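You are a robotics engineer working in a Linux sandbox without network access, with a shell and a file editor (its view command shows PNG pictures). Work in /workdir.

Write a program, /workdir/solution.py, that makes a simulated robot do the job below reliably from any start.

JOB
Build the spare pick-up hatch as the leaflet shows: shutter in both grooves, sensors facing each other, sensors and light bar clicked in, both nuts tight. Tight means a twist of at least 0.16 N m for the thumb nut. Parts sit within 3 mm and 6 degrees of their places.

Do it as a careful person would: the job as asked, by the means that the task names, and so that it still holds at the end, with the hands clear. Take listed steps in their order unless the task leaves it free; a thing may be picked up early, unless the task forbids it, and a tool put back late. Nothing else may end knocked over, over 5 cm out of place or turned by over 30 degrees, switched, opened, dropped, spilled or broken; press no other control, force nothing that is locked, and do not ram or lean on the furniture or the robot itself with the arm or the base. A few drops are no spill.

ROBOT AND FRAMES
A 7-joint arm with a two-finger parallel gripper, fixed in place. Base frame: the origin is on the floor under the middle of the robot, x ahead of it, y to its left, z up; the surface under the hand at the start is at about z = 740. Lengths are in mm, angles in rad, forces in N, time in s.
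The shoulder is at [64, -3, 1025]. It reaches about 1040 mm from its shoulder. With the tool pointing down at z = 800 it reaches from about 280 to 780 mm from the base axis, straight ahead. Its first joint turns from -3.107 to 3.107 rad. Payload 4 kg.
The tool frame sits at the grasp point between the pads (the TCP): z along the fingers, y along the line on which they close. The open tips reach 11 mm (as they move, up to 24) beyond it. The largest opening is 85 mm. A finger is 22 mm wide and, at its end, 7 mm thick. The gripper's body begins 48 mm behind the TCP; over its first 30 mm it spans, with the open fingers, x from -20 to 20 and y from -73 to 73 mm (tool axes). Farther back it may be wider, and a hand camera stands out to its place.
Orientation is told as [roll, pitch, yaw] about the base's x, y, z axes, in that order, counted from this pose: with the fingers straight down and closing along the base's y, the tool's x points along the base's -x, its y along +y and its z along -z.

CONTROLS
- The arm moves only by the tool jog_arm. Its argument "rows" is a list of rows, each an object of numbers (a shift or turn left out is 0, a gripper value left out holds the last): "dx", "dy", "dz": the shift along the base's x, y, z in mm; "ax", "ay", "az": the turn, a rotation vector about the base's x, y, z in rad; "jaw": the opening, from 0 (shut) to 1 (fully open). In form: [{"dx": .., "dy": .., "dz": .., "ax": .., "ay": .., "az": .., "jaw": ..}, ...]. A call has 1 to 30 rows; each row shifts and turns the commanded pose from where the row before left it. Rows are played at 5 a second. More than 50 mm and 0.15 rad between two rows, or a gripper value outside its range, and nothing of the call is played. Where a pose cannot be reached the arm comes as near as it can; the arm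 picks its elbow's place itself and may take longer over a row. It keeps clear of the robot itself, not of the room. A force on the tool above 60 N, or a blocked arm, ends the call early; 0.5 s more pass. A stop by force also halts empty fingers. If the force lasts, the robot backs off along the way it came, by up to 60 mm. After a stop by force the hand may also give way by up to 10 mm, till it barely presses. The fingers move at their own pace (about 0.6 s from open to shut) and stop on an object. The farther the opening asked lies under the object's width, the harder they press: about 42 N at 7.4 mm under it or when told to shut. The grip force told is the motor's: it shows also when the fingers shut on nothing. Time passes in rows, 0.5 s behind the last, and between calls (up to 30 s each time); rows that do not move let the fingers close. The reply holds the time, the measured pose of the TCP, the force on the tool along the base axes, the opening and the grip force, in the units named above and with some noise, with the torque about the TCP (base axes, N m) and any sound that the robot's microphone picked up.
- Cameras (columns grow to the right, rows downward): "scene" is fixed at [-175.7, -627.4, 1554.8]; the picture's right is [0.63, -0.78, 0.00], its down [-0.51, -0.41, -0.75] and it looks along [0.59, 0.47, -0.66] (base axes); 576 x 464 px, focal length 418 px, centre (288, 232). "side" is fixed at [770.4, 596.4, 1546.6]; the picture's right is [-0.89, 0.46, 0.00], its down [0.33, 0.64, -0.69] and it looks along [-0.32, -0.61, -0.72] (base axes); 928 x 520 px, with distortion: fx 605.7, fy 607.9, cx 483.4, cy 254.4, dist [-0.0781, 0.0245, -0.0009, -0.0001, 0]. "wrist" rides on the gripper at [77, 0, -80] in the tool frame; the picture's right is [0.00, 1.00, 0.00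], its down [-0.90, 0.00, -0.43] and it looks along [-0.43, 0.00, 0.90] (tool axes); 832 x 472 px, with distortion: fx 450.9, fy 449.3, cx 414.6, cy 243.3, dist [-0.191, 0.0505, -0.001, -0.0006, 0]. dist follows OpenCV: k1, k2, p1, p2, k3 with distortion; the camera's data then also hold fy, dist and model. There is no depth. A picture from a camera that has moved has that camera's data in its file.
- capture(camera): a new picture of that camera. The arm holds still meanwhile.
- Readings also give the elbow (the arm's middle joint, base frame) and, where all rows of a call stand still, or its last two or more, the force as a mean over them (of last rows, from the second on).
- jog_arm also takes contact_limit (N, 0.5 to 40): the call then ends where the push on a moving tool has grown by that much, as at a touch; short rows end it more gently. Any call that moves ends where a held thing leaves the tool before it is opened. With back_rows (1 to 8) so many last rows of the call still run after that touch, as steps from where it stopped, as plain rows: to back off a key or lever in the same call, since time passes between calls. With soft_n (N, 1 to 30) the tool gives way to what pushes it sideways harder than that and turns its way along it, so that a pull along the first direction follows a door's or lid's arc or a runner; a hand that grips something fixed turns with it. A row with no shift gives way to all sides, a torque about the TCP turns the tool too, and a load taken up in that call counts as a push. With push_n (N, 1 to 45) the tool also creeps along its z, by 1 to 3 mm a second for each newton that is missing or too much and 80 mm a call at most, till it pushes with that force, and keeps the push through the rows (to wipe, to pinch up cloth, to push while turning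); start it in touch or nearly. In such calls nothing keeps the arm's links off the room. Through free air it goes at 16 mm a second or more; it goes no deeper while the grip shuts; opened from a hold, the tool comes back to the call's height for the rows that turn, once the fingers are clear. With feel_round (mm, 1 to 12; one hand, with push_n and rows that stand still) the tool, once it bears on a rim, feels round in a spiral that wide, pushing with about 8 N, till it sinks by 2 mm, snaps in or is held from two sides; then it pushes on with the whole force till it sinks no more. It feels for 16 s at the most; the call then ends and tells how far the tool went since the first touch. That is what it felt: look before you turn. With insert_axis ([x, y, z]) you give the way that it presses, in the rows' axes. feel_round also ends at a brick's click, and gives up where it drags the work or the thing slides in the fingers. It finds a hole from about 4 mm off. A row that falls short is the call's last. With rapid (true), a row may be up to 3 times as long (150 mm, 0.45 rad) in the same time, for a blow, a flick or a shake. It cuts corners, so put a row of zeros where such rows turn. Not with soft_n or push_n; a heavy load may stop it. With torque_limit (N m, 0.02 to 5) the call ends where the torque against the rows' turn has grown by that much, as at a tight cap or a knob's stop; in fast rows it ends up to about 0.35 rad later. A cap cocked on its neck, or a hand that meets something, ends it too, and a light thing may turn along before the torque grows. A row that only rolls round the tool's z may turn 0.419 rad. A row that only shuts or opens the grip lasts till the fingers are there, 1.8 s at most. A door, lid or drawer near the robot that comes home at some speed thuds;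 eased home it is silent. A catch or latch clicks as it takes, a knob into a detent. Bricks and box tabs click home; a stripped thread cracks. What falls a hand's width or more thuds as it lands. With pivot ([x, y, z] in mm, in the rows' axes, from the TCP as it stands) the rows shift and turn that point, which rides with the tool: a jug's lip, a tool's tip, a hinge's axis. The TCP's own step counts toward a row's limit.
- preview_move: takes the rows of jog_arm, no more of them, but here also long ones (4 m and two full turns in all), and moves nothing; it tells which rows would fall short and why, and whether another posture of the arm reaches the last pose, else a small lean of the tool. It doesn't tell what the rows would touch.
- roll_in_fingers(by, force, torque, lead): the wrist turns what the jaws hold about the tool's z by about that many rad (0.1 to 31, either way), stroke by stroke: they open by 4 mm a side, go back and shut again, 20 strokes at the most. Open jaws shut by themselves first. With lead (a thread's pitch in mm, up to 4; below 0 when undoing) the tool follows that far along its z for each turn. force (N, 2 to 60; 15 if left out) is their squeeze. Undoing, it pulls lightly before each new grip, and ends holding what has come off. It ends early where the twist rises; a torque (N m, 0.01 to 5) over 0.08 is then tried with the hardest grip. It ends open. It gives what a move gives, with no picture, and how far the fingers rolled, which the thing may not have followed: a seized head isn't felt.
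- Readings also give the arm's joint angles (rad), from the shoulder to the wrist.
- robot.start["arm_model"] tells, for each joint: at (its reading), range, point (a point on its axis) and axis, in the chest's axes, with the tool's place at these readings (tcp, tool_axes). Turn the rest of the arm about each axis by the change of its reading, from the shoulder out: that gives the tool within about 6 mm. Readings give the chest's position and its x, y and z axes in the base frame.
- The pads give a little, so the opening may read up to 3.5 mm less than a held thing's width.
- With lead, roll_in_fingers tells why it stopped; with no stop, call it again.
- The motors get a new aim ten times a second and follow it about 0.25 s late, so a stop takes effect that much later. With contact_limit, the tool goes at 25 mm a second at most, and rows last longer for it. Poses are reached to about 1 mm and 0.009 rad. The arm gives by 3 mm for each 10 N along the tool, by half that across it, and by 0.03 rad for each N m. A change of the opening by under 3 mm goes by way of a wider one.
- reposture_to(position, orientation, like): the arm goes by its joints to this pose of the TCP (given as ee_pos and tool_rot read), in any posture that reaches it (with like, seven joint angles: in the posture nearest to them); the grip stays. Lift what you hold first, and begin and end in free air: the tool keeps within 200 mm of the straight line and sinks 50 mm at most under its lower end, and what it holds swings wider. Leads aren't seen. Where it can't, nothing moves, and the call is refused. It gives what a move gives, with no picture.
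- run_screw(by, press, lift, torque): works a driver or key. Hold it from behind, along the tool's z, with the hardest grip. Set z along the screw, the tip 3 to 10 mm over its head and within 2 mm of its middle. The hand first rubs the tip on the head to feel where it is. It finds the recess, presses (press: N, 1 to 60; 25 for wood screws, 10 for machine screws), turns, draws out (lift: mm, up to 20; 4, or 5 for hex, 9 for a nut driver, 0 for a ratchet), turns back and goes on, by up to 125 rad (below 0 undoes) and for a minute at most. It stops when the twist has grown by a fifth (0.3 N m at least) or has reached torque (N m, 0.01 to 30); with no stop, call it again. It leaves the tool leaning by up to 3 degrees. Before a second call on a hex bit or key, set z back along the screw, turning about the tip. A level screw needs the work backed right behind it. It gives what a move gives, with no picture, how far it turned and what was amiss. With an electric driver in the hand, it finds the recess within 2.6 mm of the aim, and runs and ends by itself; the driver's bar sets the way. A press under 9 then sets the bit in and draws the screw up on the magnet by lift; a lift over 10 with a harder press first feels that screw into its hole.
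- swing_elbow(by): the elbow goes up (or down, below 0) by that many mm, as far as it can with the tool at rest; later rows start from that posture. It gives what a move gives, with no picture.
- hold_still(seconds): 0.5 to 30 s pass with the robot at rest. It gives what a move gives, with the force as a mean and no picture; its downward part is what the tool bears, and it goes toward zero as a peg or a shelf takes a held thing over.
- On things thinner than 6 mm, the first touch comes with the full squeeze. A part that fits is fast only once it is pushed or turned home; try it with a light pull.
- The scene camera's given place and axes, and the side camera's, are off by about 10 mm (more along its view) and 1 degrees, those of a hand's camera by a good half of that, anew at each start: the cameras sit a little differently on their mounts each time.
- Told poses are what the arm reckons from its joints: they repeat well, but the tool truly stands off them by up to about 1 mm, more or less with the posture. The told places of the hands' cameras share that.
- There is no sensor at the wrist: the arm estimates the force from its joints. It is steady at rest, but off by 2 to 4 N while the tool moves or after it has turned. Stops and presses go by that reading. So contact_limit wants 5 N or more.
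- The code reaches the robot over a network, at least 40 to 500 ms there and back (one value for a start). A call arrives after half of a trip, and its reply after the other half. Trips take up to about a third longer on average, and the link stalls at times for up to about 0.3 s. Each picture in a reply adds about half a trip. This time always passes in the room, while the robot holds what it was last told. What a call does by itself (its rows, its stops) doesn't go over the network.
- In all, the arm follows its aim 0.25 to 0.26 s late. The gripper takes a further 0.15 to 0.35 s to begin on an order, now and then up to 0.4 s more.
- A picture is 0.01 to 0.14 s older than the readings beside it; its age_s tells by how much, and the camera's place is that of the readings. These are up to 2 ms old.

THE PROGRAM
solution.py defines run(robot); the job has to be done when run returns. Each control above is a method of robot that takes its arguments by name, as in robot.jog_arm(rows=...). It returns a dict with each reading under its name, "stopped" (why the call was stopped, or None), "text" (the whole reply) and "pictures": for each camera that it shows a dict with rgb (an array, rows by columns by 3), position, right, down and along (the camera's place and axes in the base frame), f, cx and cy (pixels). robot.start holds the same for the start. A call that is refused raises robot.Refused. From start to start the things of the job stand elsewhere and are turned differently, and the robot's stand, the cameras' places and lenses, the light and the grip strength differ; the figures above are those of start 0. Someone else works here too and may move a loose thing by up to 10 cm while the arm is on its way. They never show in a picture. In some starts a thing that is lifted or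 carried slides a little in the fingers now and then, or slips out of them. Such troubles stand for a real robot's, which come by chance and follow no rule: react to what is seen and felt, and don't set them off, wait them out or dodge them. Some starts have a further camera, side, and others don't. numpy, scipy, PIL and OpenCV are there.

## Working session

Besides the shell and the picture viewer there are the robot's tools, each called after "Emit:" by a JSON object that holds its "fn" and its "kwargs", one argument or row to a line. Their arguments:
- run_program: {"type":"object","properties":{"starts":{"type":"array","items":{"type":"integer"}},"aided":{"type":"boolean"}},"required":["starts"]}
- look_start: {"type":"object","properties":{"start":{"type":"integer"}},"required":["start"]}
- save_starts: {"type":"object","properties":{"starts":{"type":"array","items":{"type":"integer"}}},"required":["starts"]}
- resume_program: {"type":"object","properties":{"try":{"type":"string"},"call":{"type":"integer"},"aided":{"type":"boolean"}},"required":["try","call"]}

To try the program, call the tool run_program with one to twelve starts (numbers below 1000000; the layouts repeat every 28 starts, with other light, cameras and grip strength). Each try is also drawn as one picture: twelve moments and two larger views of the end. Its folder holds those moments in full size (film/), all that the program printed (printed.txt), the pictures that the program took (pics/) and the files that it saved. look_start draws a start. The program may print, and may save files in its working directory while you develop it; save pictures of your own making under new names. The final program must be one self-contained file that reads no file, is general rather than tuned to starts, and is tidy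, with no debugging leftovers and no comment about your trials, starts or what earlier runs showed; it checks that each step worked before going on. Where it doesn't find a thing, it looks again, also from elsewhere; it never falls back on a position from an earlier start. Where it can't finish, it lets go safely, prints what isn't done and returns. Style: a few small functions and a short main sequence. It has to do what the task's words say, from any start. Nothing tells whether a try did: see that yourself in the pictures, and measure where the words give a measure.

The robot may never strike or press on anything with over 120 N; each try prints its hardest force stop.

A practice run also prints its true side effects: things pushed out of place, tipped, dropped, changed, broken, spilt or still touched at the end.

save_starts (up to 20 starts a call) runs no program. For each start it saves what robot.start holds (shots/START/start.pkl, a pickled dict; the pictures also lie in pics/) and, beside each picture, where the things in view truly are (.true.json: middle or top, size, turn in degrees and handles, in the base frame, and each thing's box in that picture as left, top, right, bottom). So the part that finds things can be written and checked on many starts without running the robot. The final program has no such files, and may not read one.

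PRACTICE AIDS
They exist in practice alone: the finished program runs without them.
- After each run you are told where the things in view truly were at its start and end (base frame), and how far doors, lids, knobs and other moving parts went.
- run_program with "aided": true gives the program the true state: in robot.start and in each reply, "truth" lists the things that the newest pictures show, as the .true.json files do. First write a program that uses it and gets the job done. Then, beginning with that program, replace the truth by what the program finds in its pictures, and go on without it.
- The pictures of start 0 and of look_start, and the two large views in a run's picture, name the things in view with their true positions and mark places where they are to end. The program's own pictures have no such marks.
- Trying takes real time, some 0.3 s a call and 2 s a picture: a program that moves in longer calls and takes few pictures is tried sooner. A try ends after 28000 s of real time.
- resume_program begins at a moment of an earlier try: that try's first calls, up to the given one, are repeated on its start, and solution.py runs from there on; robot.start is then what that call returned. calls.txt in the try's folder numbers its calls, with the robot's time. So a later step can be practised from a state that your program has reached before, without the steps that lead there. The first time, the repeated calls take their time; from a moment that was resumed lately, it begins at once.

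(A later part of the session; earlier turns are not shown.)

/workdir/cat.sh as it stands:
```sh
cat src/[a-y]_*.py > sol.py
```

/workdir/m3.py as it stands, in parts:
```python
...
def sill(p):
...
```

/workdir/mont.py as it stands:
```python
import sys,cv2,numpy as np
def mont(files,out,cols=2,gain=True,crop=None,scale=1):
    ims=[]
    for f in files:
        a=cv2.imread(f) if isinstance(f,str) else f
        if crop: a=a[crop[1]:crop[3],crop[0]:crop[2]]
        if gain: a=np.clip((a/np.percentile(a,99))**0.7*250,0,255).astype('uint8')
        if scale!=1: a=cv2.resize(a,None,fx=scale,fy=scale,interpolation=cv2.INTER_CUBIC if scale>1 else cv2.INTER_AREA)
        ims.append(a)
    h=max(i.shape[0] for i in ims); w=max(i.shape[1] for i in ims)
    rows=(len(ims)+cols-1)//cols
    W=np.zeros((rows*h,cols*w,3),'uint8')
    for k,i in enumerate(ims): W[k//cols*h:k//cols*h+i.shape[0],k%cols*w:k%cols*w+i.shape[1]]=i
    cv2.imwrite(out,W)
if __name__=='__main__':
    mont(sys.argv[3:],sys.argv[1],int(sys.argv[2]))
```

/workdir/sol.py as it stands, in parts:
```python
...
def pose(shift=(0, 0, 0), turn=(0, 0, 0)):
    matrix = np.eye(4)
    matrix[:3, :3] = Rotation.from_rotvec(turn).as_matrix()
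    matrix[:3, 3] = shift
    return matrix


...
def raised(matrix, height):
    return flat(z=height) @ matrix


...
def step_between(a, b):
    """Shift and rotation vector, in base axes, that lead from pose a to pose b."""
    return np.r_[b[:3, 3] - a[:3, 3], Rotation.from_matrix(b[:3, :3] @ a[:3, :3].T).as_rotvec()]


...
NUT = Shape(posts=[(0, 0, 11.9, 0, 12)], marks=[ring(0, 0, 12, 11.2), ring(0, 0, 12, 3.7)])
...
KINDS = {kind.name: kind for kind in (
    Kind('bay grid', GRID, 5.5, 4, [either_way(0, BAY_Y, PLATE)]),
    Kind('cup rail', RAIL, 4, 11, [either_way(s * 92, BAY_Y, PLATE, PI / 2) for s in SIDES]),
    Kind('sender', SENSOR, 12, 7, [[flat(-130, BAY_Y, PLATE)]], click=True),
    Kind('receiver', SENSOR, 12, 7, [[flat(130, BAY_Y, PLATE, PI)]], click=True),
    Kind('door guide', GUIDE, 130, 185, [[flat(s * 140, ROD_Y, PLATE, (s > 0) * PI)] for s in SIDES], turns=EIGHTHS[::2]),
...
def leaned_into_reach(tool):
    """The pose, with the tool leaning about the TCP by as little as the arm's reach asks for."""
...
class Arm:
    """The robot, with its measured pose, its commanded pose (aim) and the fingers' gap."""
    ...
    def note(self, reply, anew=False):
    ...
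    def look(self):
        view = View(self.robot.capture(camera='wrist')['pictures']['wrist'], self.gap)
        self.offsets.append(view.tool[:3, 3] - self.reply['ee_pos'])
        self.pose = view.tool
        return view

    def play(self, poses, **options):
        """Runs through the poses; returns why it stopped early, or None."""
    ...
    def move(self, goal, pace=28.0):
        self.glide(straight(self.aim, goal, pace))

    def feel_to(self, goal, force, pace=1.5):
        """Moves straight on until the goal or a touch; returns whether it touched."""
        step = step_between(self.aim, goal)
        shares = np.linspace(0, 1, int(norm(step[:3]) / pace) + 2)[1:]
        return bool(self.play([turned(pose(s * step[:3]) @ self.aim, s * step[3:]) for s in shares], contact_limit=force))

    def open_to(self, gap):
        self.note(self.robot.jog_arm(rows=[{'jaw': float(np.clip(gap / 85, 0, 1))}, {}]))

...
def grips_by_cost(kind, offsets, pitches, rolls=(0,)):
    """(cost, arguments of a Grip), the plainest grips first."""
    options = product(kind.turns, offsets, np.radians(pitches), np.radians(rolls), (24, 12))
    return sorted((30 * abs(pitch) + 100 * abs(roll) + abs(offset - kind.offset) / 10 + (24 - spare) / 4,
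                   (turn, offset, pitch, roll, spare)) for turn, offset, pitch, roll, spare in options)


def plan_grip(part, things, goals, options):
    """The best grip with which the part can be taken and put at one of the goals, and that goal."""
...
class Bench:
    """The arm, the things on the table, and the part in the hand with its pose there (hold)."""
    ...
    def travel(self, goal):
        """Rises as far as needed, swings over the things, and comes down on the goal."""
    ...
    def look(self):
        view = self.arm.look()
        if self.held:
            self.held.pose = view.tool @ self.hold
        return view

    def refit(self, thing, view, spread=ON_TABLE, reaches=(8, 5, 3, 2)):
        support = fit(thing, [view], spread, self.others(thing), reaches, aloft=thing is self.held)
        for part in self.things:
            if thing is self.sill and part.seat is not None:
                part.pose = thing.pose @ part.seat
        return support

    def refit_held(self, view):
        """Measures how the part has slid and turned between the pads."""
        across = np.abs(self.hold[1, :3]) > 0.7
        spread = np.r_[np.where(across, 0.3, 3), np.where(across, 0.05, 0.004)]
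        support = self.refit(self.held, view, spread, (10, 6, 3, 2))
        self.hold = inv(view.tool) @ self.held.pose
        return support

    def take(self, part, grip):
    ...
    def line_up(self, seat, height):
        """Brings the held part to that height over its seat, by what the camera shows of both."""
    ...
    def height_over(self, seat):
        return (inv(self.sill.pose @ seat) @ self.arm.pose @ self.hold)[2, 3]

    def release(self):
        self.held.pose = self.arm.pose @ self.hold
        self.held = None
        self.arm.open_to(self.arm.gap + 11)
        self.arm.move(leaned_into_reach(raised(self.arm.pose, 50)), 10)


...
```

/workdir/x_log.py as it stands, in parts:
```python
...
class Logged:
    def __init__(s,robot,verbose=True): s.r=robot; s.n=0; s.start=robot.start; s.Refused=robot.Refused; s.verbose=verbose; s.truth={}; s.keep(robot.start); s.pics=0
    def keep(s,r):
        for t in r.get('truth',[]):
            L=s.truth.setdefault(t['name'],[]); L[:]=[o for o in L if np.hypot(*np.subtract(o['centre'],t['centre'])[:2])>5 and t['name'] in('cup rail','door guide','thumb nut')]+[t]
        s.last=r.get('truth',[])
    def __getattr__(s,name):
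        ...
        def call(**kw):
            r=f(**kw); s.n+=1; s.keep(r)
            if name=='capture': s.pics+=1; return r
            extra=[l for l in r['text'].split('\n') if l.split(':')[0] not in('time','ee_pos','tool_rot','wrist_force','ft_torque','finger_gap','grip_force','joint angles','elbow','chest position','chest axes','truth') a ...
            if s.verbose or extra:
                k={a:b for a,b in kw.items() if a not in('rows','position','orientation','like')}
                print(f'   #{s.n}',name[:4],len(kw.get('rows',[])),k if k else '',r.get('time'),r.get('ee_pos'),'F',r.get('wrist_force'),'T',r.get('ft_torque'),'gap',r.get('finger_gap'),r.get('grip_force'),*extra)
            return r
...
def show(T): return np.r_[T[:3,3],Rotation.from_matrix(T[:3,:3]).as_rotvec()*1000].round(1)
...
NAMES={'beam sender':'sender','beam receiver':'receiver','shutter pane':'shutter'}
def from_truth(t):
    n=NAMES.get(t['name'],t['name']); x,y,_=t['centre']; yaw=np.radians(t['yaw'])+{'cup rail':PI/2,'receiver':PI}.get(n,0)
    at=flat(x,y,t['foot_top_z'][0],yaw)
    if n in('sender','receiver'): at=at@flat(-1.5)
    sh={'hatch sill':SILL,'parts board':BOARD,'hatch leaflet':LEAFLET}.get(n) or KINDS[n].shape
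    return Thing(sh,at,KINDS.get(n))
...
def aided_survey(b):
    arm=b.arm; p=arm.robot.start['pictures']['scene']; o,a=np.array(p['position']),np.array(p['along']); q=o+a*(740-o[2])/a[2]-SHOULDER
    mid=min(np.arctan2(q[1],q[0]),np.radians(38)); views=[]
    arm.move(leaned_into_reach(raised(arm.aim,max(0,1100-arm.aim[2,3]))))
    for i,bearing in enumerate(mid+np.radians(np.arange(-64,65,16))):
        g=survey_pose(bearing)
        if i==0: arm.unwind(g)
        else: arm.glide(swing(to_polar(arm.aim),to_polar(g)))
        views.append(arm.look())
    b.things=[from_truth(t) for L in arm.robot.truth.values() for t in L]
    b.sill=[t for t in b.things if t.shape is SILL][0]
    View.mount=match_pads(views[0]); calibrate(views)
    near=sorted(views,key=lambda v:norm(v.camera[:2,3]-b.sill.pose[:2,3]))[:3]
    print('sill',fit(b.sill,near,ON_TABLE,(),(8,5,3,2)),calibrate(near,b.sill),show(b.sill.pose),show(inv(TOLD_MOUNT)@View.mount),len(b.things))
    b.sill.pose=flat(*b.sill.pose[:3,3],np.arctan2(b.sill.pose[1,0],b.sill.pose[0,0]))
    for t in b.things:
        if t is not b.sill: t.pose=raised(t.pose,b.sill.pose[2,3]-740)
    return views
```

View /workdir/runs/009_start13/film.png

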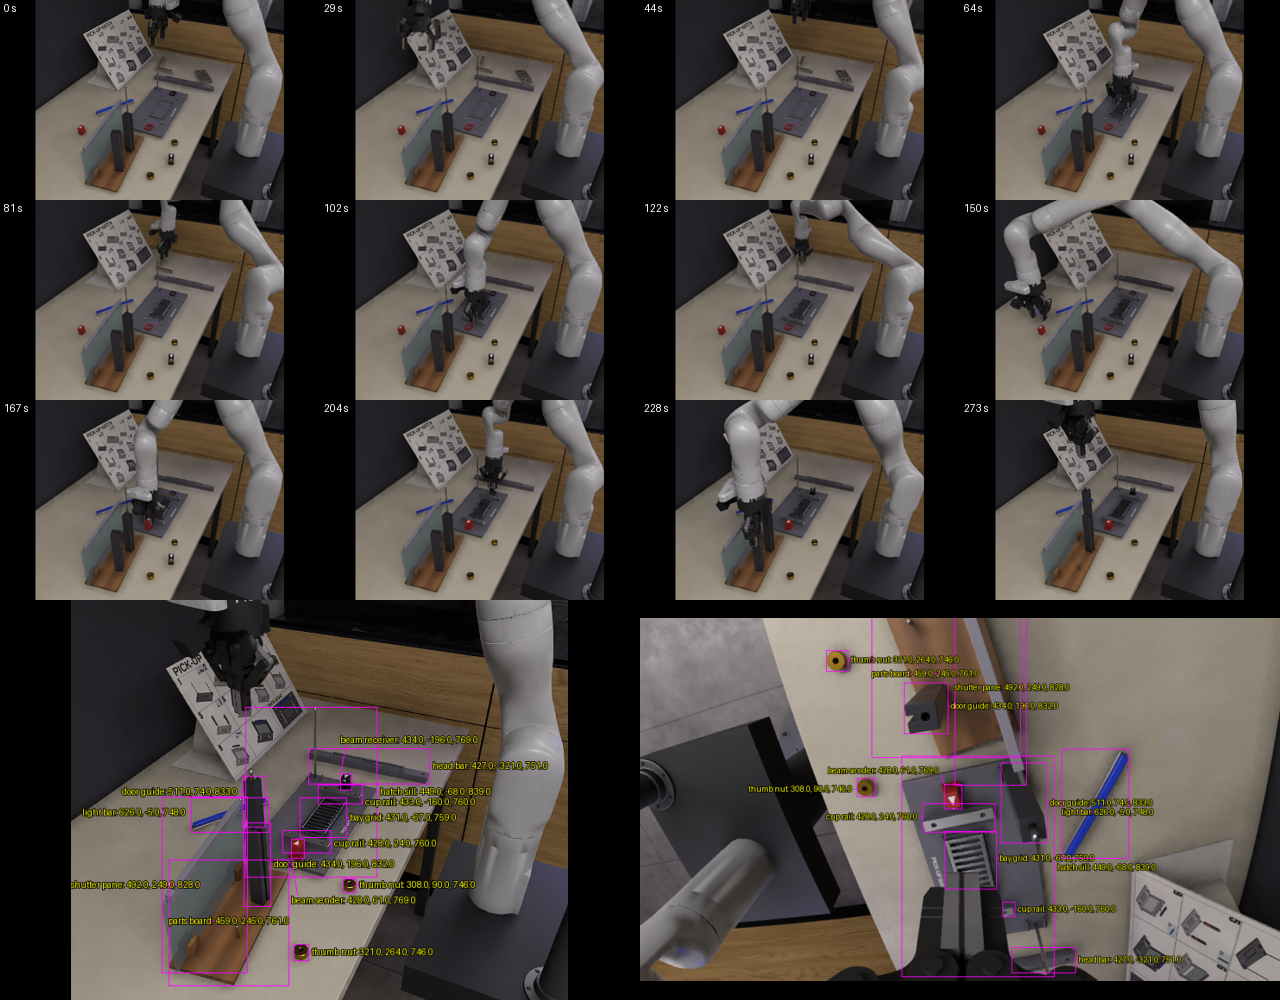

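```bash
cd /workdir && ls runs/009_start13/pics | tail -4; ls runs/009_start13/film; python - <<'E'
from mont import mont
import glob
f=sorted(glob.glob('runs/009_start13/pics/*wrist.png'))
print(len(f))
mont([f[i] for i in (-12,-11,-5,-4,-2,-1)],'v/a.png',2)
E
```

```text
149_wrist.json
149_wrist.png
154_wrist.json
154_wrist.png
00_0s.png
01_29s.png
02_44s.png
03_64s.png
04_81s.png
05_102s.png
06_122s.png
07_150s.png
08_167s.png
09_204s.png
10_228s.png
11_273s.png
36
```

View /workdir/v/a.png

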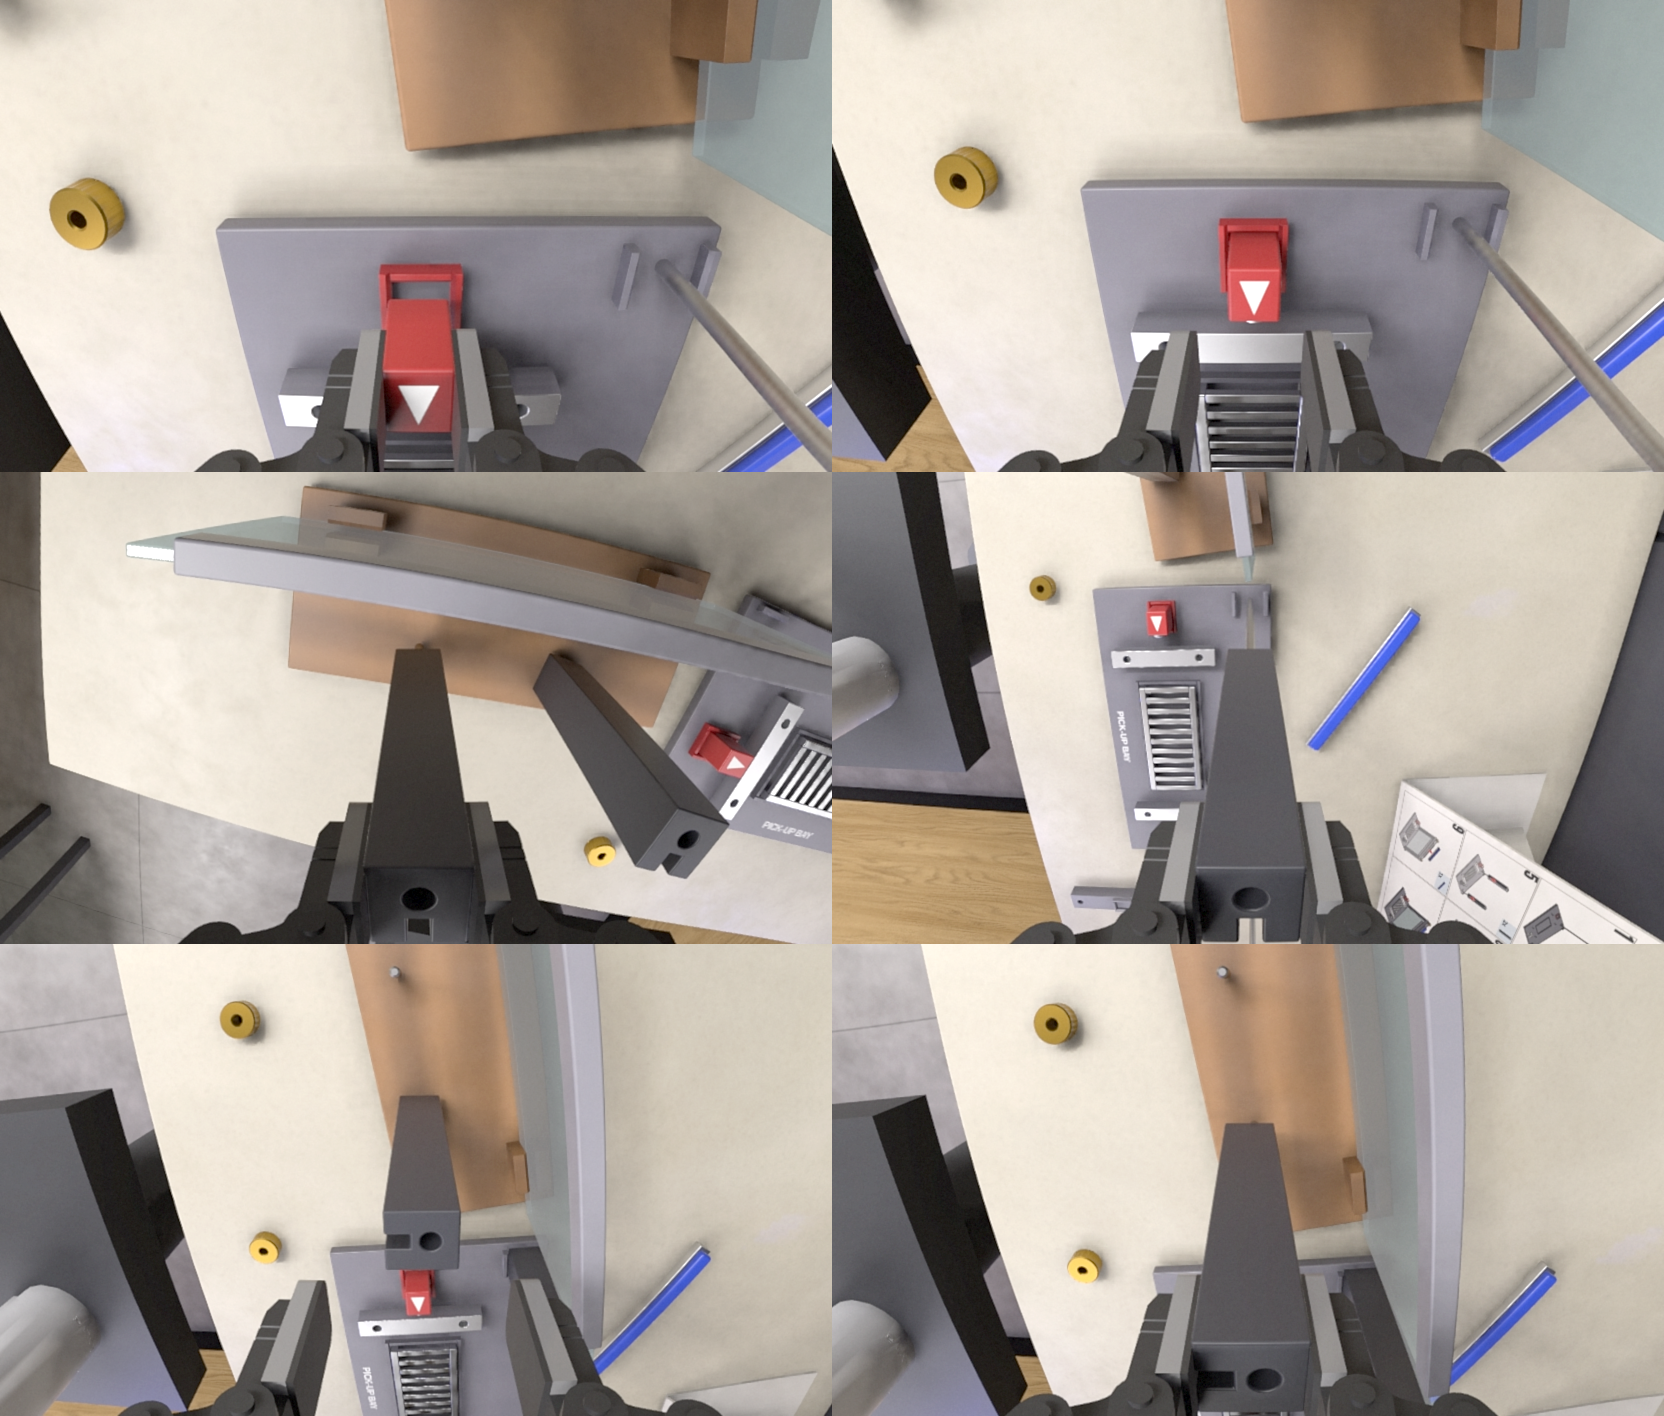

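```bash
cd /workdir && cat > x3.py <<'E'
def run(robot):
    robot=Logged(robot,True); arm=Arm(robot)
    arm.open_to(0); z=arm.pose
    for h in (1,2,3,4,6,8,10,12):
        arm.play([raised(z,h)]*3)
    for h in (8,4,2,1,0,-1,-2,-3,-4,-5,-6,0,1,2,3,4,6,8,10,14):
        arm.play([raised(z,h)]*3)
E
cat sol.py x_log.py x3.py > solution.py; cat > last.sh <<'E'
cat $(ls -d runs/* | tail -${2:-1} | head -1)/printed.txt | sed -e 's/; the commanded pose.*//' -e 's/the force on the tool changed by as much as was asked/touch/' | cut -c1-${1:-200}
E
```

```text
(no output)
```

Emit:
{"fn": "resume_program", "kwargs": {
  "try": "009_start13",
  "call": 83
}}

```text
start 13: the program ran to its end; ended at 213 s after 29 calls; force stops 0; side effects: hatch eye0 is still touched; picture: runs/010_start13/film.png
truly, at the start (base frame, mm): hatch sill middle [449.0, -68.0, 839.0], turned -89.0 degrees; door guide middle [422.0, 284.0, 832.0], turned -162.0 degrees; cup rail middle [571.0, -404.0, 747.0], turned 87.0 degrees; door guide middle [435.0, 196.0, 832.0], turned 178.0 degrees; cup rail middle [624.0, -499.0, 747.0], turned 16.0 degrees; bay grid middle [356.0, -431.0, 746.0], turned 124.0 degrees; shutter pane middle [492.0, 249.0, 828.0], turned -82.0 degrees; head bar middle [427.0, -321.0, 751.0], turned -178.0 degrees; beam sender middle [655.0, 186.0, 756.0], turned -88.0 degrees; beam receiver middle [284.0, 181.0, 756.0], turned -69.0 degrees; thumb nut middle [321.0, 264.0, 746.0], turned 32.0 degrees; thumb nut middle [308.0, 90.0, 746.0], turned 175.0 degrees; light bar middle [626.0, -5.0, 748.0], turned -122.0 degrees; hatch leaflet middle [792.0, -333.0, 873.0], turned -88.0 degrees
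truly, at the end (base frame, mm): hatch sill middle [449.0, -68.0, 839.0], turned -89.0 degrees; door guide middle [422.0, 284.0, 832.0], turned -162.0 degrees; cup rail middle [428.0, 24.0, 760.0], turned 92.0 degrees; door guide middle [435.0, 196.0, 832.0], turned 178.0 degrees; cup rail middle [433.0, -160.0, 760.0], turned 91.0 degrees; bay grid middle [431.0, -67.0, 759.0], turned 91.0 degrees; shutter pane middle [492.0, 249.0, 828.0], turned -82.0 degrees; head bar middle [427.0, -321.0, 751.0], turned -178.0 degrees; beam sender middle [428.0, 61.0, 775.0], turned -89.0 degrees; beam receiver middle [284.0, 181.0, 756.0], turned -69.0 degrees; thumb nut middle [321.0, 264.0, 746.0], turned 32.0 degrees; thumb nut middle [308.0, 90.0, 746.0], turned 175.0 degrees; light bar middle [626.0, -5.0, 748.0], turned -122.0 degrees; parts board middle [459.0, 245.0, 761.0], turned -82.0 degrees
28.2, 63.3, 790.0] F [-3.0, -3.4, 15.5] T [-0.27, 0.19, -0.13] gap 17.9 30.3 mean force: [-3.33, -3.47, 15.67]
   #12 jog_ 3  190.7 [428.2, 63.4, 790.0] F [-3.9, -3.8, 20.4] T [-0.38, 0.26, -0.12] gap 17.9 30.4 mean force: [-3.9, -3.63, 20.52]
   #13 jog_ 3  192.0 [428.2, 63.4, 790.0] F [-4.8, -3.4, 22.4] T [-0.31, 0.16, -0.26] gap 17.9 31.2 mean force: [-4.72, -3.54, 22.45]
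   #14 jog_ 3  193.3 [428.2, 63.4, 790.0] F [-5.5, -4.1, 25.0] T [-0.2, 0.22, -0.2] gap 17.9 30.5 mean force: [-5.29, -3.95, 24.88]
   #15 jog_ 3  194.6 [428.2, 63.4, 789.9] F [-5.6, -4.5, 27.2] T [-0.12, 0.25, -0.2] gap 17.9 30.8 mean force: [-5.95, -4.42, 27.18]
   #16 jog_ 3  195.9 [428.2, 63.4, 789.9] F [-6.0, -4.5, 29.8] T [-0.17, 0.27, -0.16] gap 17.9 30.9 mean force: [-6.07, -4.56, 29.87]
   #17 jog_ 3  197.2 [428.2, 63.5, 789.5] F [-6.3, -4.4, 30.9] T [-0.23, 0.39, -0.18] gap 17.9 30.8 mean force: [-6.35, -4.5, 30.83]
   #18 jog_ 3  198.4 [428.3, 63.5, 788.7] F [-5.9, -4.2, 30.4] T [-0.14, 0.45, -0.21] gap 17.9 30.8 mean force: [-5.72, -4.09, 30.3]
   #19 jog_ 3  199.8 [428.0, 63.6, 787.2] F [-6.2, -4.5, 30.8] T [-0.24, 0.33, 0.1] gap 17.9 30.7 mean force: [-6.03, -4.46, 31.08]
   #20 jog_ 3  201.1 [428.0, 63.6, 786.9] F [-6.4, -5.1, 31.3] T [-0.17, 0.28, 0.0] gap 17.9 30.6 mean force: [-6.53, -4.88, 31.33]
   #21 jog_ 3  202.4 [428.0, 63.6, 786.9] F [-3.8, -4.7, 17.8] T [-0.07, 0.2, -0.09] gap 17.9 30.8 mean force: [-3.79, -4.82, 18.1]
   #22 jog_ 3  203.7 [428.0, 63.6, 786.9] F [-3.3, -5.2, 15.8] T [0.06, 0.13, 0.01] gap 17.9 30.8 mean force: [-3.35, -5.17, 15.78]
   #23 jog_ 3  205.0 [428.1, 63.6, 786.9] F [-2.4, -4.5, 13.7] T [-0.11, 0.24, -0.02] gap 17.9 30.8 mean force: [-2.68, -4.57, 13.65]
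   #24 jog_ 3  206.3 [428.1, 63.6, 786.9] F [-2.2, -4.4, 11.5] T [-0.07, 0.23, 0.01] gap 17.9 30.8 mean force: [-2.25, -4.43, 11.5]
   #25 jog_ 3  207.6 [428.1, 63.6, 786.9] F [-1.8, -4.1, 8.7] T [-0.15, 0.13, 0.03] gap 17.9 30.7 mean force: [-1.91, -4.3, 8.69]
   #26 jog_ 3  209.0 [428.1, 63.6, 786.9] F [-0.7, -3.9, 4.1] T [-0.1, 0.14, 0.02] gap 17.9 30.9 mean force: [-0.84, -3.95, 4.06]
   #27 jog_ 3  210.3 [428.1, 63.6, 786.9] F [0.3, -3.6, -0.6] T [-0.09, 0.06, 0.01] gap 17.9 30.3 mean force: [0.24, -3.53, -0.56]
   #28 jog_ 3  211.6 [428.1, 63.6, 786.9] F [1.1, -3.2, -0.5] T [-0.12, 0.02, 0.02] gap 17.9 30.9 mean force: [1.15, -3.16, -0.61]
   #29 jog_ 3  213.0 [427.5, 64.7, 792.8] F [1.0, -1.1, -1.1] T [0.1, 0.41, -0.05] gap 17.9 30.5 mean force: [0.83, -0.51, -1.08] heard: pop
```

```bash
cd /workdir; sh last.sh | sed -e 's/T \[[^]]*\]//' -e 's/mean force: \[[^]]*\]//'
```

```text
   #1 jog_ 2  176.3 [428.1, 63.2, 790.2] F [-1.9, -0.8, 0.6]  gap 17.9 30.4  heard: snap
   #2 jog_ 3  177.7 [428.2, 63.3, 790.1] F [-6.2, -3.8, 22.8]  gap 17.9 30.8 
   #3 jog_ 3  179.0 [428.2, 63.3, 790.1] F [-5.5, -2.7, 19.3]  gap 17.9 30.3 
   #4 jog_ 3  180.3 [428.2, 63.3, 790.1] F [-5.0, -3.1, 17.4]  gap 17.9 30.6 
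   #5 jog_ 3  181.6 [428.2, 63.3, 790.0] F [-4.2, -3.1, 15.4]  gap 17.9 30.8 
   #6 jog_ 3  182.9 [428.2, 63.3, 790.0] F [-3.3, -3.4, 10.4]  gap 17.9 30.7 
   #7 jog_ 3  184.2 [428.1, 63.2, 790.0] F [-2.7, -2.5, 5.6]  gap 17.9 30.7 
   #8 jog_ 3  185.4 [428.1, 63.2, 790.0] F [-1.6, -2.7, 1.3]  gap 17.9 31.4 
   #9 jog_ 3  186.7 [428.1, 63.2, 790.0] F [0.0, -2.9, -3.7]  gap 17.9 30.9 
   #10 jog_ 3  188.0 [428.1, 63.2, 790.0] F [-2.0, -3.1, 6.2]  gap 17.9 30.8 
   #11 jog_ 3  189.4 [428.2, 63.3, 790.0] F [-3.0, -3.4, 15.5]  gap 17.9 30.3 
   #12 jog_ 3  190.7 [428.2, 63.4, 790.0] F [-3.9, -3.8, 20.4]  gap 17.9 30.4 
   #13 jog_ 3  192.0 [428.2, 63.4, 790.0] F [-4.8, -3.4, 22.4]  gap 17.9 31.2 
   #14 jog_ 3  193.3 [428.2, 63.4, 790.0] F [-5.5, -4.1, 25.0]  gap 17.9 30.5 
   #15 jog_ 3  194.6 [428.2, 63.4, 789.9] F [-5.6, -4.5, 27.2]  gap 17.9 30.8 
   #16 jog_ 3  195.9 [428.2, 63.4, 789.9] F [-6.0, -4.5, 29.8]  gap 17.9 30.9 
   #17 jog_ 3  197.2 [428.2, 63.5, 789.5] F [-6.3, -4.4, 30.9]  gap 17.9 30.8 
   #18 jog_ 3  198.4 [428.3, 63.5, 788.7] F [-5.9, -4.2, 30.4]  gap 17.9 30.8 
   #19 jog_ 3  199.8 [428.0, 63.6, 787.2] F [-6.2, -4.5, 30.8]  gap 17.9 30.7 
   #20 jog_ 3  201.1 [428.0, 63.6, 786.9] F [-6.4, -5.1, 31.3]  gap 17.9 30.6 
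   #21 jog_ 3  202.4 [428.0, 63.6, 786.9] F [-3.8, -4.7, 17.8]  gap 17.9 30.8 
   #22 jog_ 3  203.7 [428.0, 63.6, 786.9] F [-3.3, -5.2, 15.8]  gap 17.9 30.8 
   #23 jog_ 3  205.0 [428.1, 63.6, 786.9] F [-2.4, -4.5, 13.7]  gap 17.9 30.8 
   #24 jog_ 3  206.3 [428.1, 63.6, 786.9] F [-2.2, -4.4, 11.5]  gap 17.9 30.8 
   #25 jog_ 3  207.6 [428.1, 63.6, 786.9] F [-1.8, -4.1, 8.7]  gap 17.9 30.7 
   #26 jog_ 3  209.0 [428.1, 63.6, 786.9] F [-0.7, -3.9, 4.1]  gap 17.9 30.9 
   #27 jog_ 3  210.3 [428.1, 63.6, 786.9] F [0.3, -3.6, -0.6]  gap 17.9 30.3 
   #28 jog_ 3  211.6 [428.1, 63.6, 786.9] F [1.1, -3.2, -0.5]  gap 17.9 30.9 
   #29 jog_ 3  213.0 [427.5, 64.7, 792.8] F [1.0, -1.1, -1.1]  gap 17.9 30.5  heard: pop
```

```bash
cd /workdir && python - <<'E'
s=open('x_log.py').read()
s=s.replace("p=arm.robot.start['pictures']['scene'];","p=arm.robot.start.get('pictures',{}).get('scene') or arm.robot.capture(camera='scene')['pictures']['scene'];")
s=s.replace("    arm.move(leaned_into_reach(raised(arm.aim,max","    arm.open_to(85); arm.move(leaned_into_reach(raised(arm.aim,max")
s=s.replace("""    return views
""","""    for t in b.things:
        for seats in t.kind.seats if t.kind else ():
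            for x in seats:
                d=step_between(b.sill.pose@x,t.pose)
                if norm(d[:3])<4 and norm(d[3:])<.4: t.seat=x
    return views
""")
s=s.replace("r=f(**kw); s.n+=1; s.keep(r)","t0=_time.time(); r=f(**kw); s.n+=1; s.keep(r); s.wall[name]=s.wall.get(name,0)+_time.time()-t0").replace("s.pics=0","s.pics=0; s.wall={}; s.t0=_time.time()")
s=s.replace("if s.verbose or extra:","extra=[l for l in extra if not l.startswith('mean force')]\n            if s.verbose or extra:")
open('x_log.py','w').write(s)
E
cat > x2.py <<'E'
def run(robot):
    robot=Logged(robot,False)
    try: go(robot)
    finally: print('wall',_time.time()-robot.t0,robot.wall,'cpu',_time.process_time())
def go(robot):
    b=Bench(robot); arm=b.arm
    aided_survey(b)
    for k in list(KINDS.values())[4:]:
        for seats in k.seats:
            if any(t.seat is x for t in b.things for x in seats): continue
            p=[t for t in b.things if t.kind is k and t.seat is None][0]
            g,goal=plan_grip(p,b.things,[b.sill.pose@x for x in seats],grips_by_cost(k,[k.offset],[0] if k.shape is NUT else range(-40,41,5)))
            seat=inv(b.sill.pose)@goal
            print('==',k.name,g.pitch,g.width,'call',robot.n)
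            b.take(p,g); print('  gap',arm.gap,show(g.tool@b.hold))
            b.travel(raised(goal,k.entry+8)@inv(b.hold))
            b.line_up(seat,k.entry+4)
            robot.verbose=True
            if k.entry>20:
                t=arm.feel_to(raised(b.sill.pose@seat,k.entry-6)@inv(b.hold),6,1)
                print('  height',b.height_over(seat),show(inv(b.sill.pose@seat)@arm.pose@b.hold))
                if t: b.refit_held(b.look()); return
            arm.feel_to(raised(b.sill.pose@seat,-3)@inv(b.hold),8,1.5 if k.entry<30 else 4)
            print('  height',b.height_over(seat),show(inv(b.sill.pose@seat)@arm.pose@b.hold))
            if k.shape is NUT:
                b.look()
                for i in range(3):
                    arm.note(robot.roll_in_fingers(by=25,force=20,torque=0.22,lead=1.0),True); b.look()
                    print('  truth',[(t['name'],t['centre'],t['yaw']) for t in robot.last if t['name']=='thumb nut'])
                return
            robot.verbose=False
            b.release(); p.seat=seat; p.pose=b.sill.pose@seat
            v=b.look(); b.refit(b.sill,v); b.refit(p,v,np.array([1,1,3,.02,.02,.05]))
            print('  truth',[(t['name'],show(inv(b.sill.pose)@from_truth(t).pose)) for t in robot.last if NAMES.get(t['name'],t['name'])==k.name])
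E
sh cat.sh; cat sol.py x_log.py x2.py > solution.py
```

```text
(no output)
```

Emit:
{"fn": "resume_program", "kwargs": {
  "try": "009_start13",
  "call": 119,
  "aided": true
}}

```text
start 13: the program crashed; ended at 330 s after 48 calls; force stops 0; side effects: none; picture: runs/011_start13/film.png
truly, at the start (base frame, mm): hatch sill middle [449.0, -68.0, 839.0], turned -89.0 degrees; door guide middle [422.0, 284.0, 832.0], turned -162.0 degrees; cup rail middle [571.0, -404.0, 747.0], turned 87.0 degrees; door guide middle [435.0, 196.0, 832.0], turned 178.0 degrees; cup rail middle [624.0, -499.0, 747.0], turned 16.0 degrees; bay grid middle [356.0, -431.0, 746.0], turned 124.0 degrees; shutter pane middle [492.0, 249.0, 828.0], turned -82.0 degrees; head bar middle [427.0, -321.0, 751.0], turned -178.0 degrees; beam sender middle [655.0, 186.0, 756.0], turned -88.0 degrees; beam receiver middle [284.0, 181.0, 756.0], turned -69.0 degrees; thumb nut middle [321.0, 264.0, 746.0], turned 32.0 degrees; thumb nut middle [308.0, 90.0, 746.0], turned 175.0 degrees; light bar middle [626.0, -5.0, 748.0], turned -122.0 degrees; hatch leaflet middle [792.0, -333.0, 873.0], turned -88.0 degrees
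truly, at the end (base frame, mm): hatch sill middle [449.0, -68.0, 839.0], turned -89.0 degrees; door guide middle [510.0, 74.0, 833.0], turned -89.0 degrees; cup rail middle [428.0, 24.0, 760.0], turned 92.0 degrees; door guide middle [435.0, 196.0, 832.0], turned 178.0 degrees; cup rail middle [433.0, -160.0, 760.0], turned 91.0 degrees; bay grid middle [431.0, -67.0, 759.0], turned 91.0 degrees; shutter pane middle [492.0, 249.0, 828.0], turned -82.0 degrees; head bar middle [427.0, -321.0, 751.0], turned -178.0 degrees; beam sender middle [428.0, 61.0, 769.0], turned -89.0 degrees; beam receiver middle [434.0, -196.0, 769.0], turned -88.0 degrees; thumb nut middle [321.0, 264.0, 746.0], turned 32.0 degrees; thumb nut middle [308.0, 90.0, 746.0], turned 175.0 degrees; light bar middle [626.0, -5.0, 748.0], turned -122.0 degrees; parts board middle [459.0, 245.0, 761.0], turned -82.0 degrees
.2  0.2 12.6]
  pic12 fit door guide held 0.98 [-0.7 -0.   0.5 -0.8 -3.2  0.3]
  gap 24.1 [-0.8 -0.   0.7 -0.8 -3.2  0.3]
  pic13 fit door guide held 0.90 [-0.1  0.   0.  -0.3  3.7  0.5]
  pic13 fit sill  0.80 [ 0.3  0.3 -0.1  0.3 -0.1  1.4]
   #34 jog_ 10 {'contact_limit': 6} 302.7 [510.1, 72.8, 1084.2] F [0.5, 0.3, -0.6] T [0.04, 0.01, 0.1] gap 24.1 30.5
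  height 178.37987648323832 [ -0.3   0.1 178.4   0.6   4.5   0.3]
   #35 jog_ 30 {'contact_limit': 8} 309.4 [510.1, 73.1, 964.2] F [0.7, -0.6, -1.5] T [-0.05, 0.15, 0.06] gap 24.1 30.9
   #36 jog_ 16 {'contact_limit': 8} 313.6 [510.3, 73.1, 907.7] F [-1.3, -0.7, 1.4] T [0.1, -0.24, -0.26] gap 24.1 30.5 stopped in row 16: the force on the tool changed by as much as was asked; the commanded pose now lies on the row's line, as far along as the tool got
  height 1.8798392601298133 [-0.6  0.2  1.9  0.6  4.5  0.3]
  pic14 fit sill  0.88 [ 0.   0.5 -0.1 -0.2 -0.1 -1.6]
  pic14 fit door guide  0.88 [-0.9 -0.3  2.4  0.7 -4.4 -7.5]
  truth [('door guide', array([-141.2,   63. ,   13. ,   -0. ,    0.2,   -6.3])), ('door guide', array([ -264.9,    -9.1,    12. ,    -0.2,     0.1, -1629.4]))]
== door guide 0.0 26.0 call 39
  pic15 fit door guide  0.98 [-0.8  0.3  0.   0.1 -0.2  6.2]
  pic16 fit door guide held 0.73 [-0.   0.3 -2.   4.7 -0.8 -0.1]
  gap 0.0 [-0.  -0.4 -1.5  4.7 -0.8 -0.1]
   #48 jog_ 26  329.8 [434.3, 195.8, 941.8] F [-1.9, -0.7, 0.2] T [-0.07, -0.21, 0.01] gap 0.0 24.0 stopped in row 1: the held thing left the tool; the commanded pose is now the measured one
wall 106.4078471660614 {'capture': 25.42836022377014, 'jog_arm': 72.34378957748413, 'reposture_to': 5.094663381576538} cpu 3.687315919
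Traceback (most recent call last):
  File "solution.py", line 783, in run
    try: go(robot)
         ~~^^^^^^^
  File "solution.py", line 796, in go
    b.travel(raised(goal,k.entry+8)@inv(b.hold))
    ~~~~~~~~^^^^^^^^^^^^^^^^^^^^^^^^^^^^^^^^^^^^
  File "solution.py", line 651, in travel
    return self.arm.glide(swing(start, up) + swing(up, over) + swing(over, end))
           ~~~~~~~~~~~~~~^^^^^^^^^^^^^^^^^^^^^^^^^^^^^^^^^^^^^^^^^^^^^^^^^^^^^^^
  File "solution.py", line 543, in glide
    raise Failed('the arm did not get where it was sent')
<run_path>.Failed: the arm did not get where it was sent
```

```bash
cd /workdir; sh last.sh 300
```

```text
sill 0.86492294 0.8993328 [  449.5   -68.3   740.3     1.1     2.7 -1546.9] [ 0.  -5.5  1.7  7.5 -6.9  5. ] 15
== door guide 0.0 24.0 call 21
  pic11 fit door guide  0.86 [-0.6  1.9  0.2 -0.2  0.2 12.6]
  pic12 fit door guide held 0.98 [-0.7 -0.   0.5 -0.8 -3.2  0.3]
  gap 24.1 [-0.8 -0.   0.7 -0.8 -3.2  0.3]
  pic13 fit door guide held 0.90 [-0.1  0.   0.  -0.3  3.7  0.5]
  pic13 fit sill  0.80 [ 0.3  0.3 -0.1  0.3 -0.1  1.4]
   #34 jog_ 10 {'contact_limit': 6} 302.7 [510.1, 72.8, 1084.2] F [0.5, 0.3, -0.6] T [0.04, 0.01, 0.1] gap 24.1 30.5
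  height 178.37987648323832 [ -0.3   0.1 178.4   0.6   4.5   0.3]
   #35 jog_ 30 {'contact_limit': 8} 309.4 [510.1, 73.1, 964.2] F [0.7, -0.6, -1.5] T [-0.05, 0.15, 0.06] gap 24.1 30.9
   #36 jog_ 16 {'contact_limit': 8} 313.6 [510.3, 73.1, 907.7] F [-1.3, -0.7, 1.4] T [0.1, -0.24, -0.26] gap 24.1 30.5 stopped in row 16: touch
  height 1.8798392601298133 [-0.6  0.2  1.9  0.6  4.5  0.3]
  pic14 fit sill  0.88 [ 0.   0.5 -0.1 -0.2 -0.1 -1.6]
  pic14 fit door guide  0.88 [-0.9 -0.3  2.4  0.7 -4.4 -7.5]
  truth [('door guide', array([-141.2,   63. ,   13. ,   -0. ,    0.2,   -6.3])), ('door guide', array([ -264.9,    -9.1,    12. ,    -0.2,     0.1, -1629.4]))]
== door guide 0.0 26.0 call 39
  pic15 fit door guide  0.98 [-0.8  0.3  0.   0.1 -0.2  6.2]
  pic16 fit door guide held 0.73 [-0.   0.3 -2.   4.7 -0.8 -0.1]
  gap 0.0 [-0.  -0.4 -1.5  4.7 -0.8 -0.1]
   #48 jog_ 26  329.8 [434.3, 195.8, 941.8] F [-1.9, -0.7, 0.2] T [-0.07, -0.21, 0.01] gap 0.0 24.0 stopped in row 1: the held thing left the tool
wall 106.4078471660614 {'capture': 25.42836022377014, 'jog_arm': 72.34378957748413, 'reposture_to': 5.094663381576538} cpu 3.687315919
Traceback (most recent call last):
  File "solution.py", line 783, in run
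    try: go(robot)
         ~~^^^^^^^
  File "solution.py", line 796, in go
    b.travel(raised(goal,k.entry+8)@inv(b.hold))
    ~~~~~~~~^^^^^^^^^^^^^^^^^^^^^^^^^^^^^^^^^^^^
  File "solution.py", line 651, in travel
    return self.arm.glide(swing(start, up) + swing(up, over) + swing(over, end))
           ~~~~~~~~~~~~~~^^^^^^^^^^^^^^^^^^^^^^^^^^^^^^^^^^^^^^^^^^^^^^^^^^^^^^^
  File "solution.py", line 543, in glide
    raise Failed('the arm did not get where it was sent')
<run_path>.Failed: the arm did not get where it was sent
```

```bash
cd /workdir && tail -22 x_log.py | cut -c1-200; sed -n 112,122p runs/009_start13/calls.txt; python - <<'E'
from mont import mont
import glob
f=sorted(glob.glob('runs/011_start13/pics/*wrist.png'))
print(len(f))
mont([f[i] for i in (-6,-3,-2,-1)],'v/a.png',2)
E
```

```text
    arm=b.arm; p=arm.robot.start.get('pictures',{}).get('scene') or arm.robot.capture(camera='scene')['pictures']['scene']; o,a=np.array(p['position']),np.array(p['along']); q=o+a*(740-o[2])/a[2]-SHOU
    mid=min(np.arctan2(q[1],q[0]),np.radians(38)); views=[]
    arm.open_to(85); arm.move(leaned_into_reach(raised(arm.aim,max(0,1100-arm.aim[2,3]))))
    for i,bearing in enumerate(mid+np.radians(np.arange(-64,65,16))):
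        g=survey_pose(bearing)
        if i==0: arm.unwind(g)
        else: arm.glide(swing(to_polar(arm.aim),to_polar(g)))
        views.append(arm.look())
    b.things=[from_truth(t) for L in arm.robot.truth.values() for t in L]
    b.sill=[t for t in b.things if t.shape is SILL][0]
    View.mount=match_pads(views[0]); calibrate(views)
    near=sorted(views,key=lambda v:norm(v.camera[:2,3]-b.sill.pose[:2,3]))[:3]
    print('sill',fit(b.sill,near,ON_TABLE,(),(8,5,3,2)),calibrate(near,b.sill),show(b.sill.pose),show(inv(TOLD_MOUNT)@View.mount),len(b.things))
    b.sill.pose=flat(*b.sill.pose[:3,3],np.arctan2(b.sill.pose[1,0],b.sill.pose[0,0]))
    for t in b.things:
        if t is not b.sill: t.pose=raised(t.pose,b.sill.pose[2,3]-740)
    for t in b.things:
        for seats in t.kind.seats if t.kind else ():
            for x in seats:
                d=step_between(b.sill.pose@x,t.pose)
                if norm(d[:3])<4 and norm(d[3:])<.4: t.seat=x
    return views
112 237.6 s capture
113 239.0 s jog_arm
114 245.7 s jog_arm
115 252.4 s jog_arm
116 254.2 s jog_arm
117 255.8 s jog_arm
118 257.5 s jog_arm
119 257.7 s capture
120 259.5 s jog_arm
121 262.1 s jog_arm
122 262.2 s capture
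16
```

View /workdir/v/a.png

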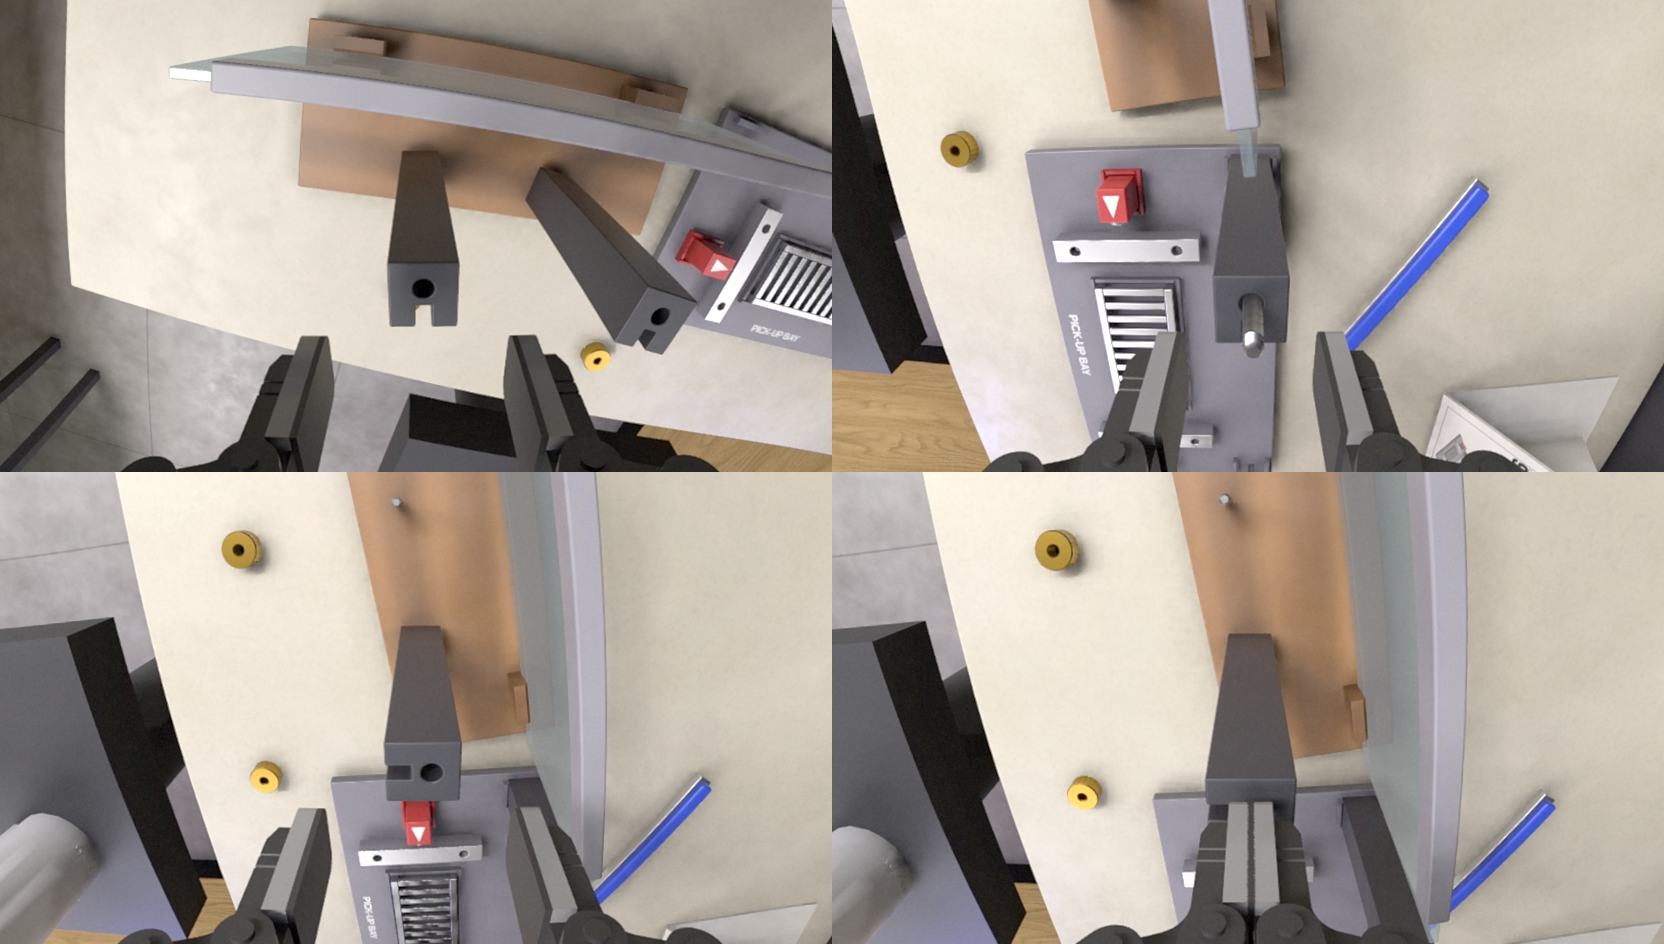

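```bash
cd /workdir && wc -l runs/011_start13/calls.txt; sed -n '96,104p;117,123p' runs/011_start13/calls.txt; echo; sed -n '96,104p' runs/009_start13/calls.txt; tail -8 runs/011_start13/calls.txt; ls runs/011_start13
```

```text
167 runs/011_start13/calls.txt
96 204.2 s capture
97 205.3 s jog_arm
98 208.2 s jog_arm
99 211.1 s jog_arm
100 213.1 s jog_arm
101 215.2 s jog_arm
102 215.4 s capture
103 217.3 s jog_arm
104 224.2 s jog_arm
117 240.1 s jog_arm
118 241.8 s jog_arm
119 242.0 s capture
120 242.3 s capture
121 244.3 s jog_arm
122 246.0 s jog_arm
123 253.5 s reposture_to

96 204.2 s capture
97 205.3 s jog_arm
98 208.2 s jog_arm
99 211.1 s jog_arm
100 213.1 s jog_arm
101 215.2 s jog_arm
102 215.4 s capture
103 217.3 s jog_arm
104 224.2 s jog_arm
160 321.6 s jog_arm
161 321.8 s capture
162 323.1 s jog_arm
163 325.2 s jog_arm
164 326.9 s jog_arm
165 328.4 s jog_arm
166 328.7 s capture
167 329.8 s jog_arm
calls.txt
film
film.png
pics
printed.txt
solution.py
```

```bash
cd /workdir && paste <(sed -n '103,119p' runs/011_start13/calls.txt) <(sed -n '103,119p' runs/009_start13/calls.txt); sed -n '82,86p' runs/010_start13/calls.txt
```

```text
103 217.3 s jog_arm	103 217.3 s jog_arm
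104 224.2 s jog_arm	104 224.2 s jog_arm
105 224.4 s capture	105 224.4 s capture
106 225.7 s jog_arm	106 225.7 s jog_arm
107 227.8 s jog_arm	107 227.8 s jog_arm
108 229.8 s jog_arm	108 229.8 s jog_arm
109 231.3 s jog_arm	109 231.4 s jog_arm
110 231.5 s capture	110 231.6 s capture
111 232.6 s jog_arm	111 237.4 s jog_arm
112 232.8 s capture	112 237.6 s capture
113 234.2 s jog_arm	113 239.0 s jog_arm
114 235.7 s jog_arm	114 245.7 s jog_arm
115 237.0 s jog_arm	115 252.4 s jog_arm
116 238.4 s jog_arm	116 254.2 s jog_arm
117 240.1 s jog_arm	117 255.8 s jog_arm
118 241.8 s jog_arm	118 257.5 s jog_arm
119 242.0 s capture	119 257.7 s capture
82 172.7 s jog_arm
83 174.8 s jog_arm
84 176.3 s jog_arm
85 177.7 s jog_arm
86 179.0 s jog_arm
```

```bash
cd /workdir && python - <<'E'
from mont import mont
import glob
f=sorted(glob.glob('runs/009_start13/pics/*wrist.png'))
mont(f[1:10],'v/a.png',3,True,None,0.7)
E
```

```text
(no output)
```

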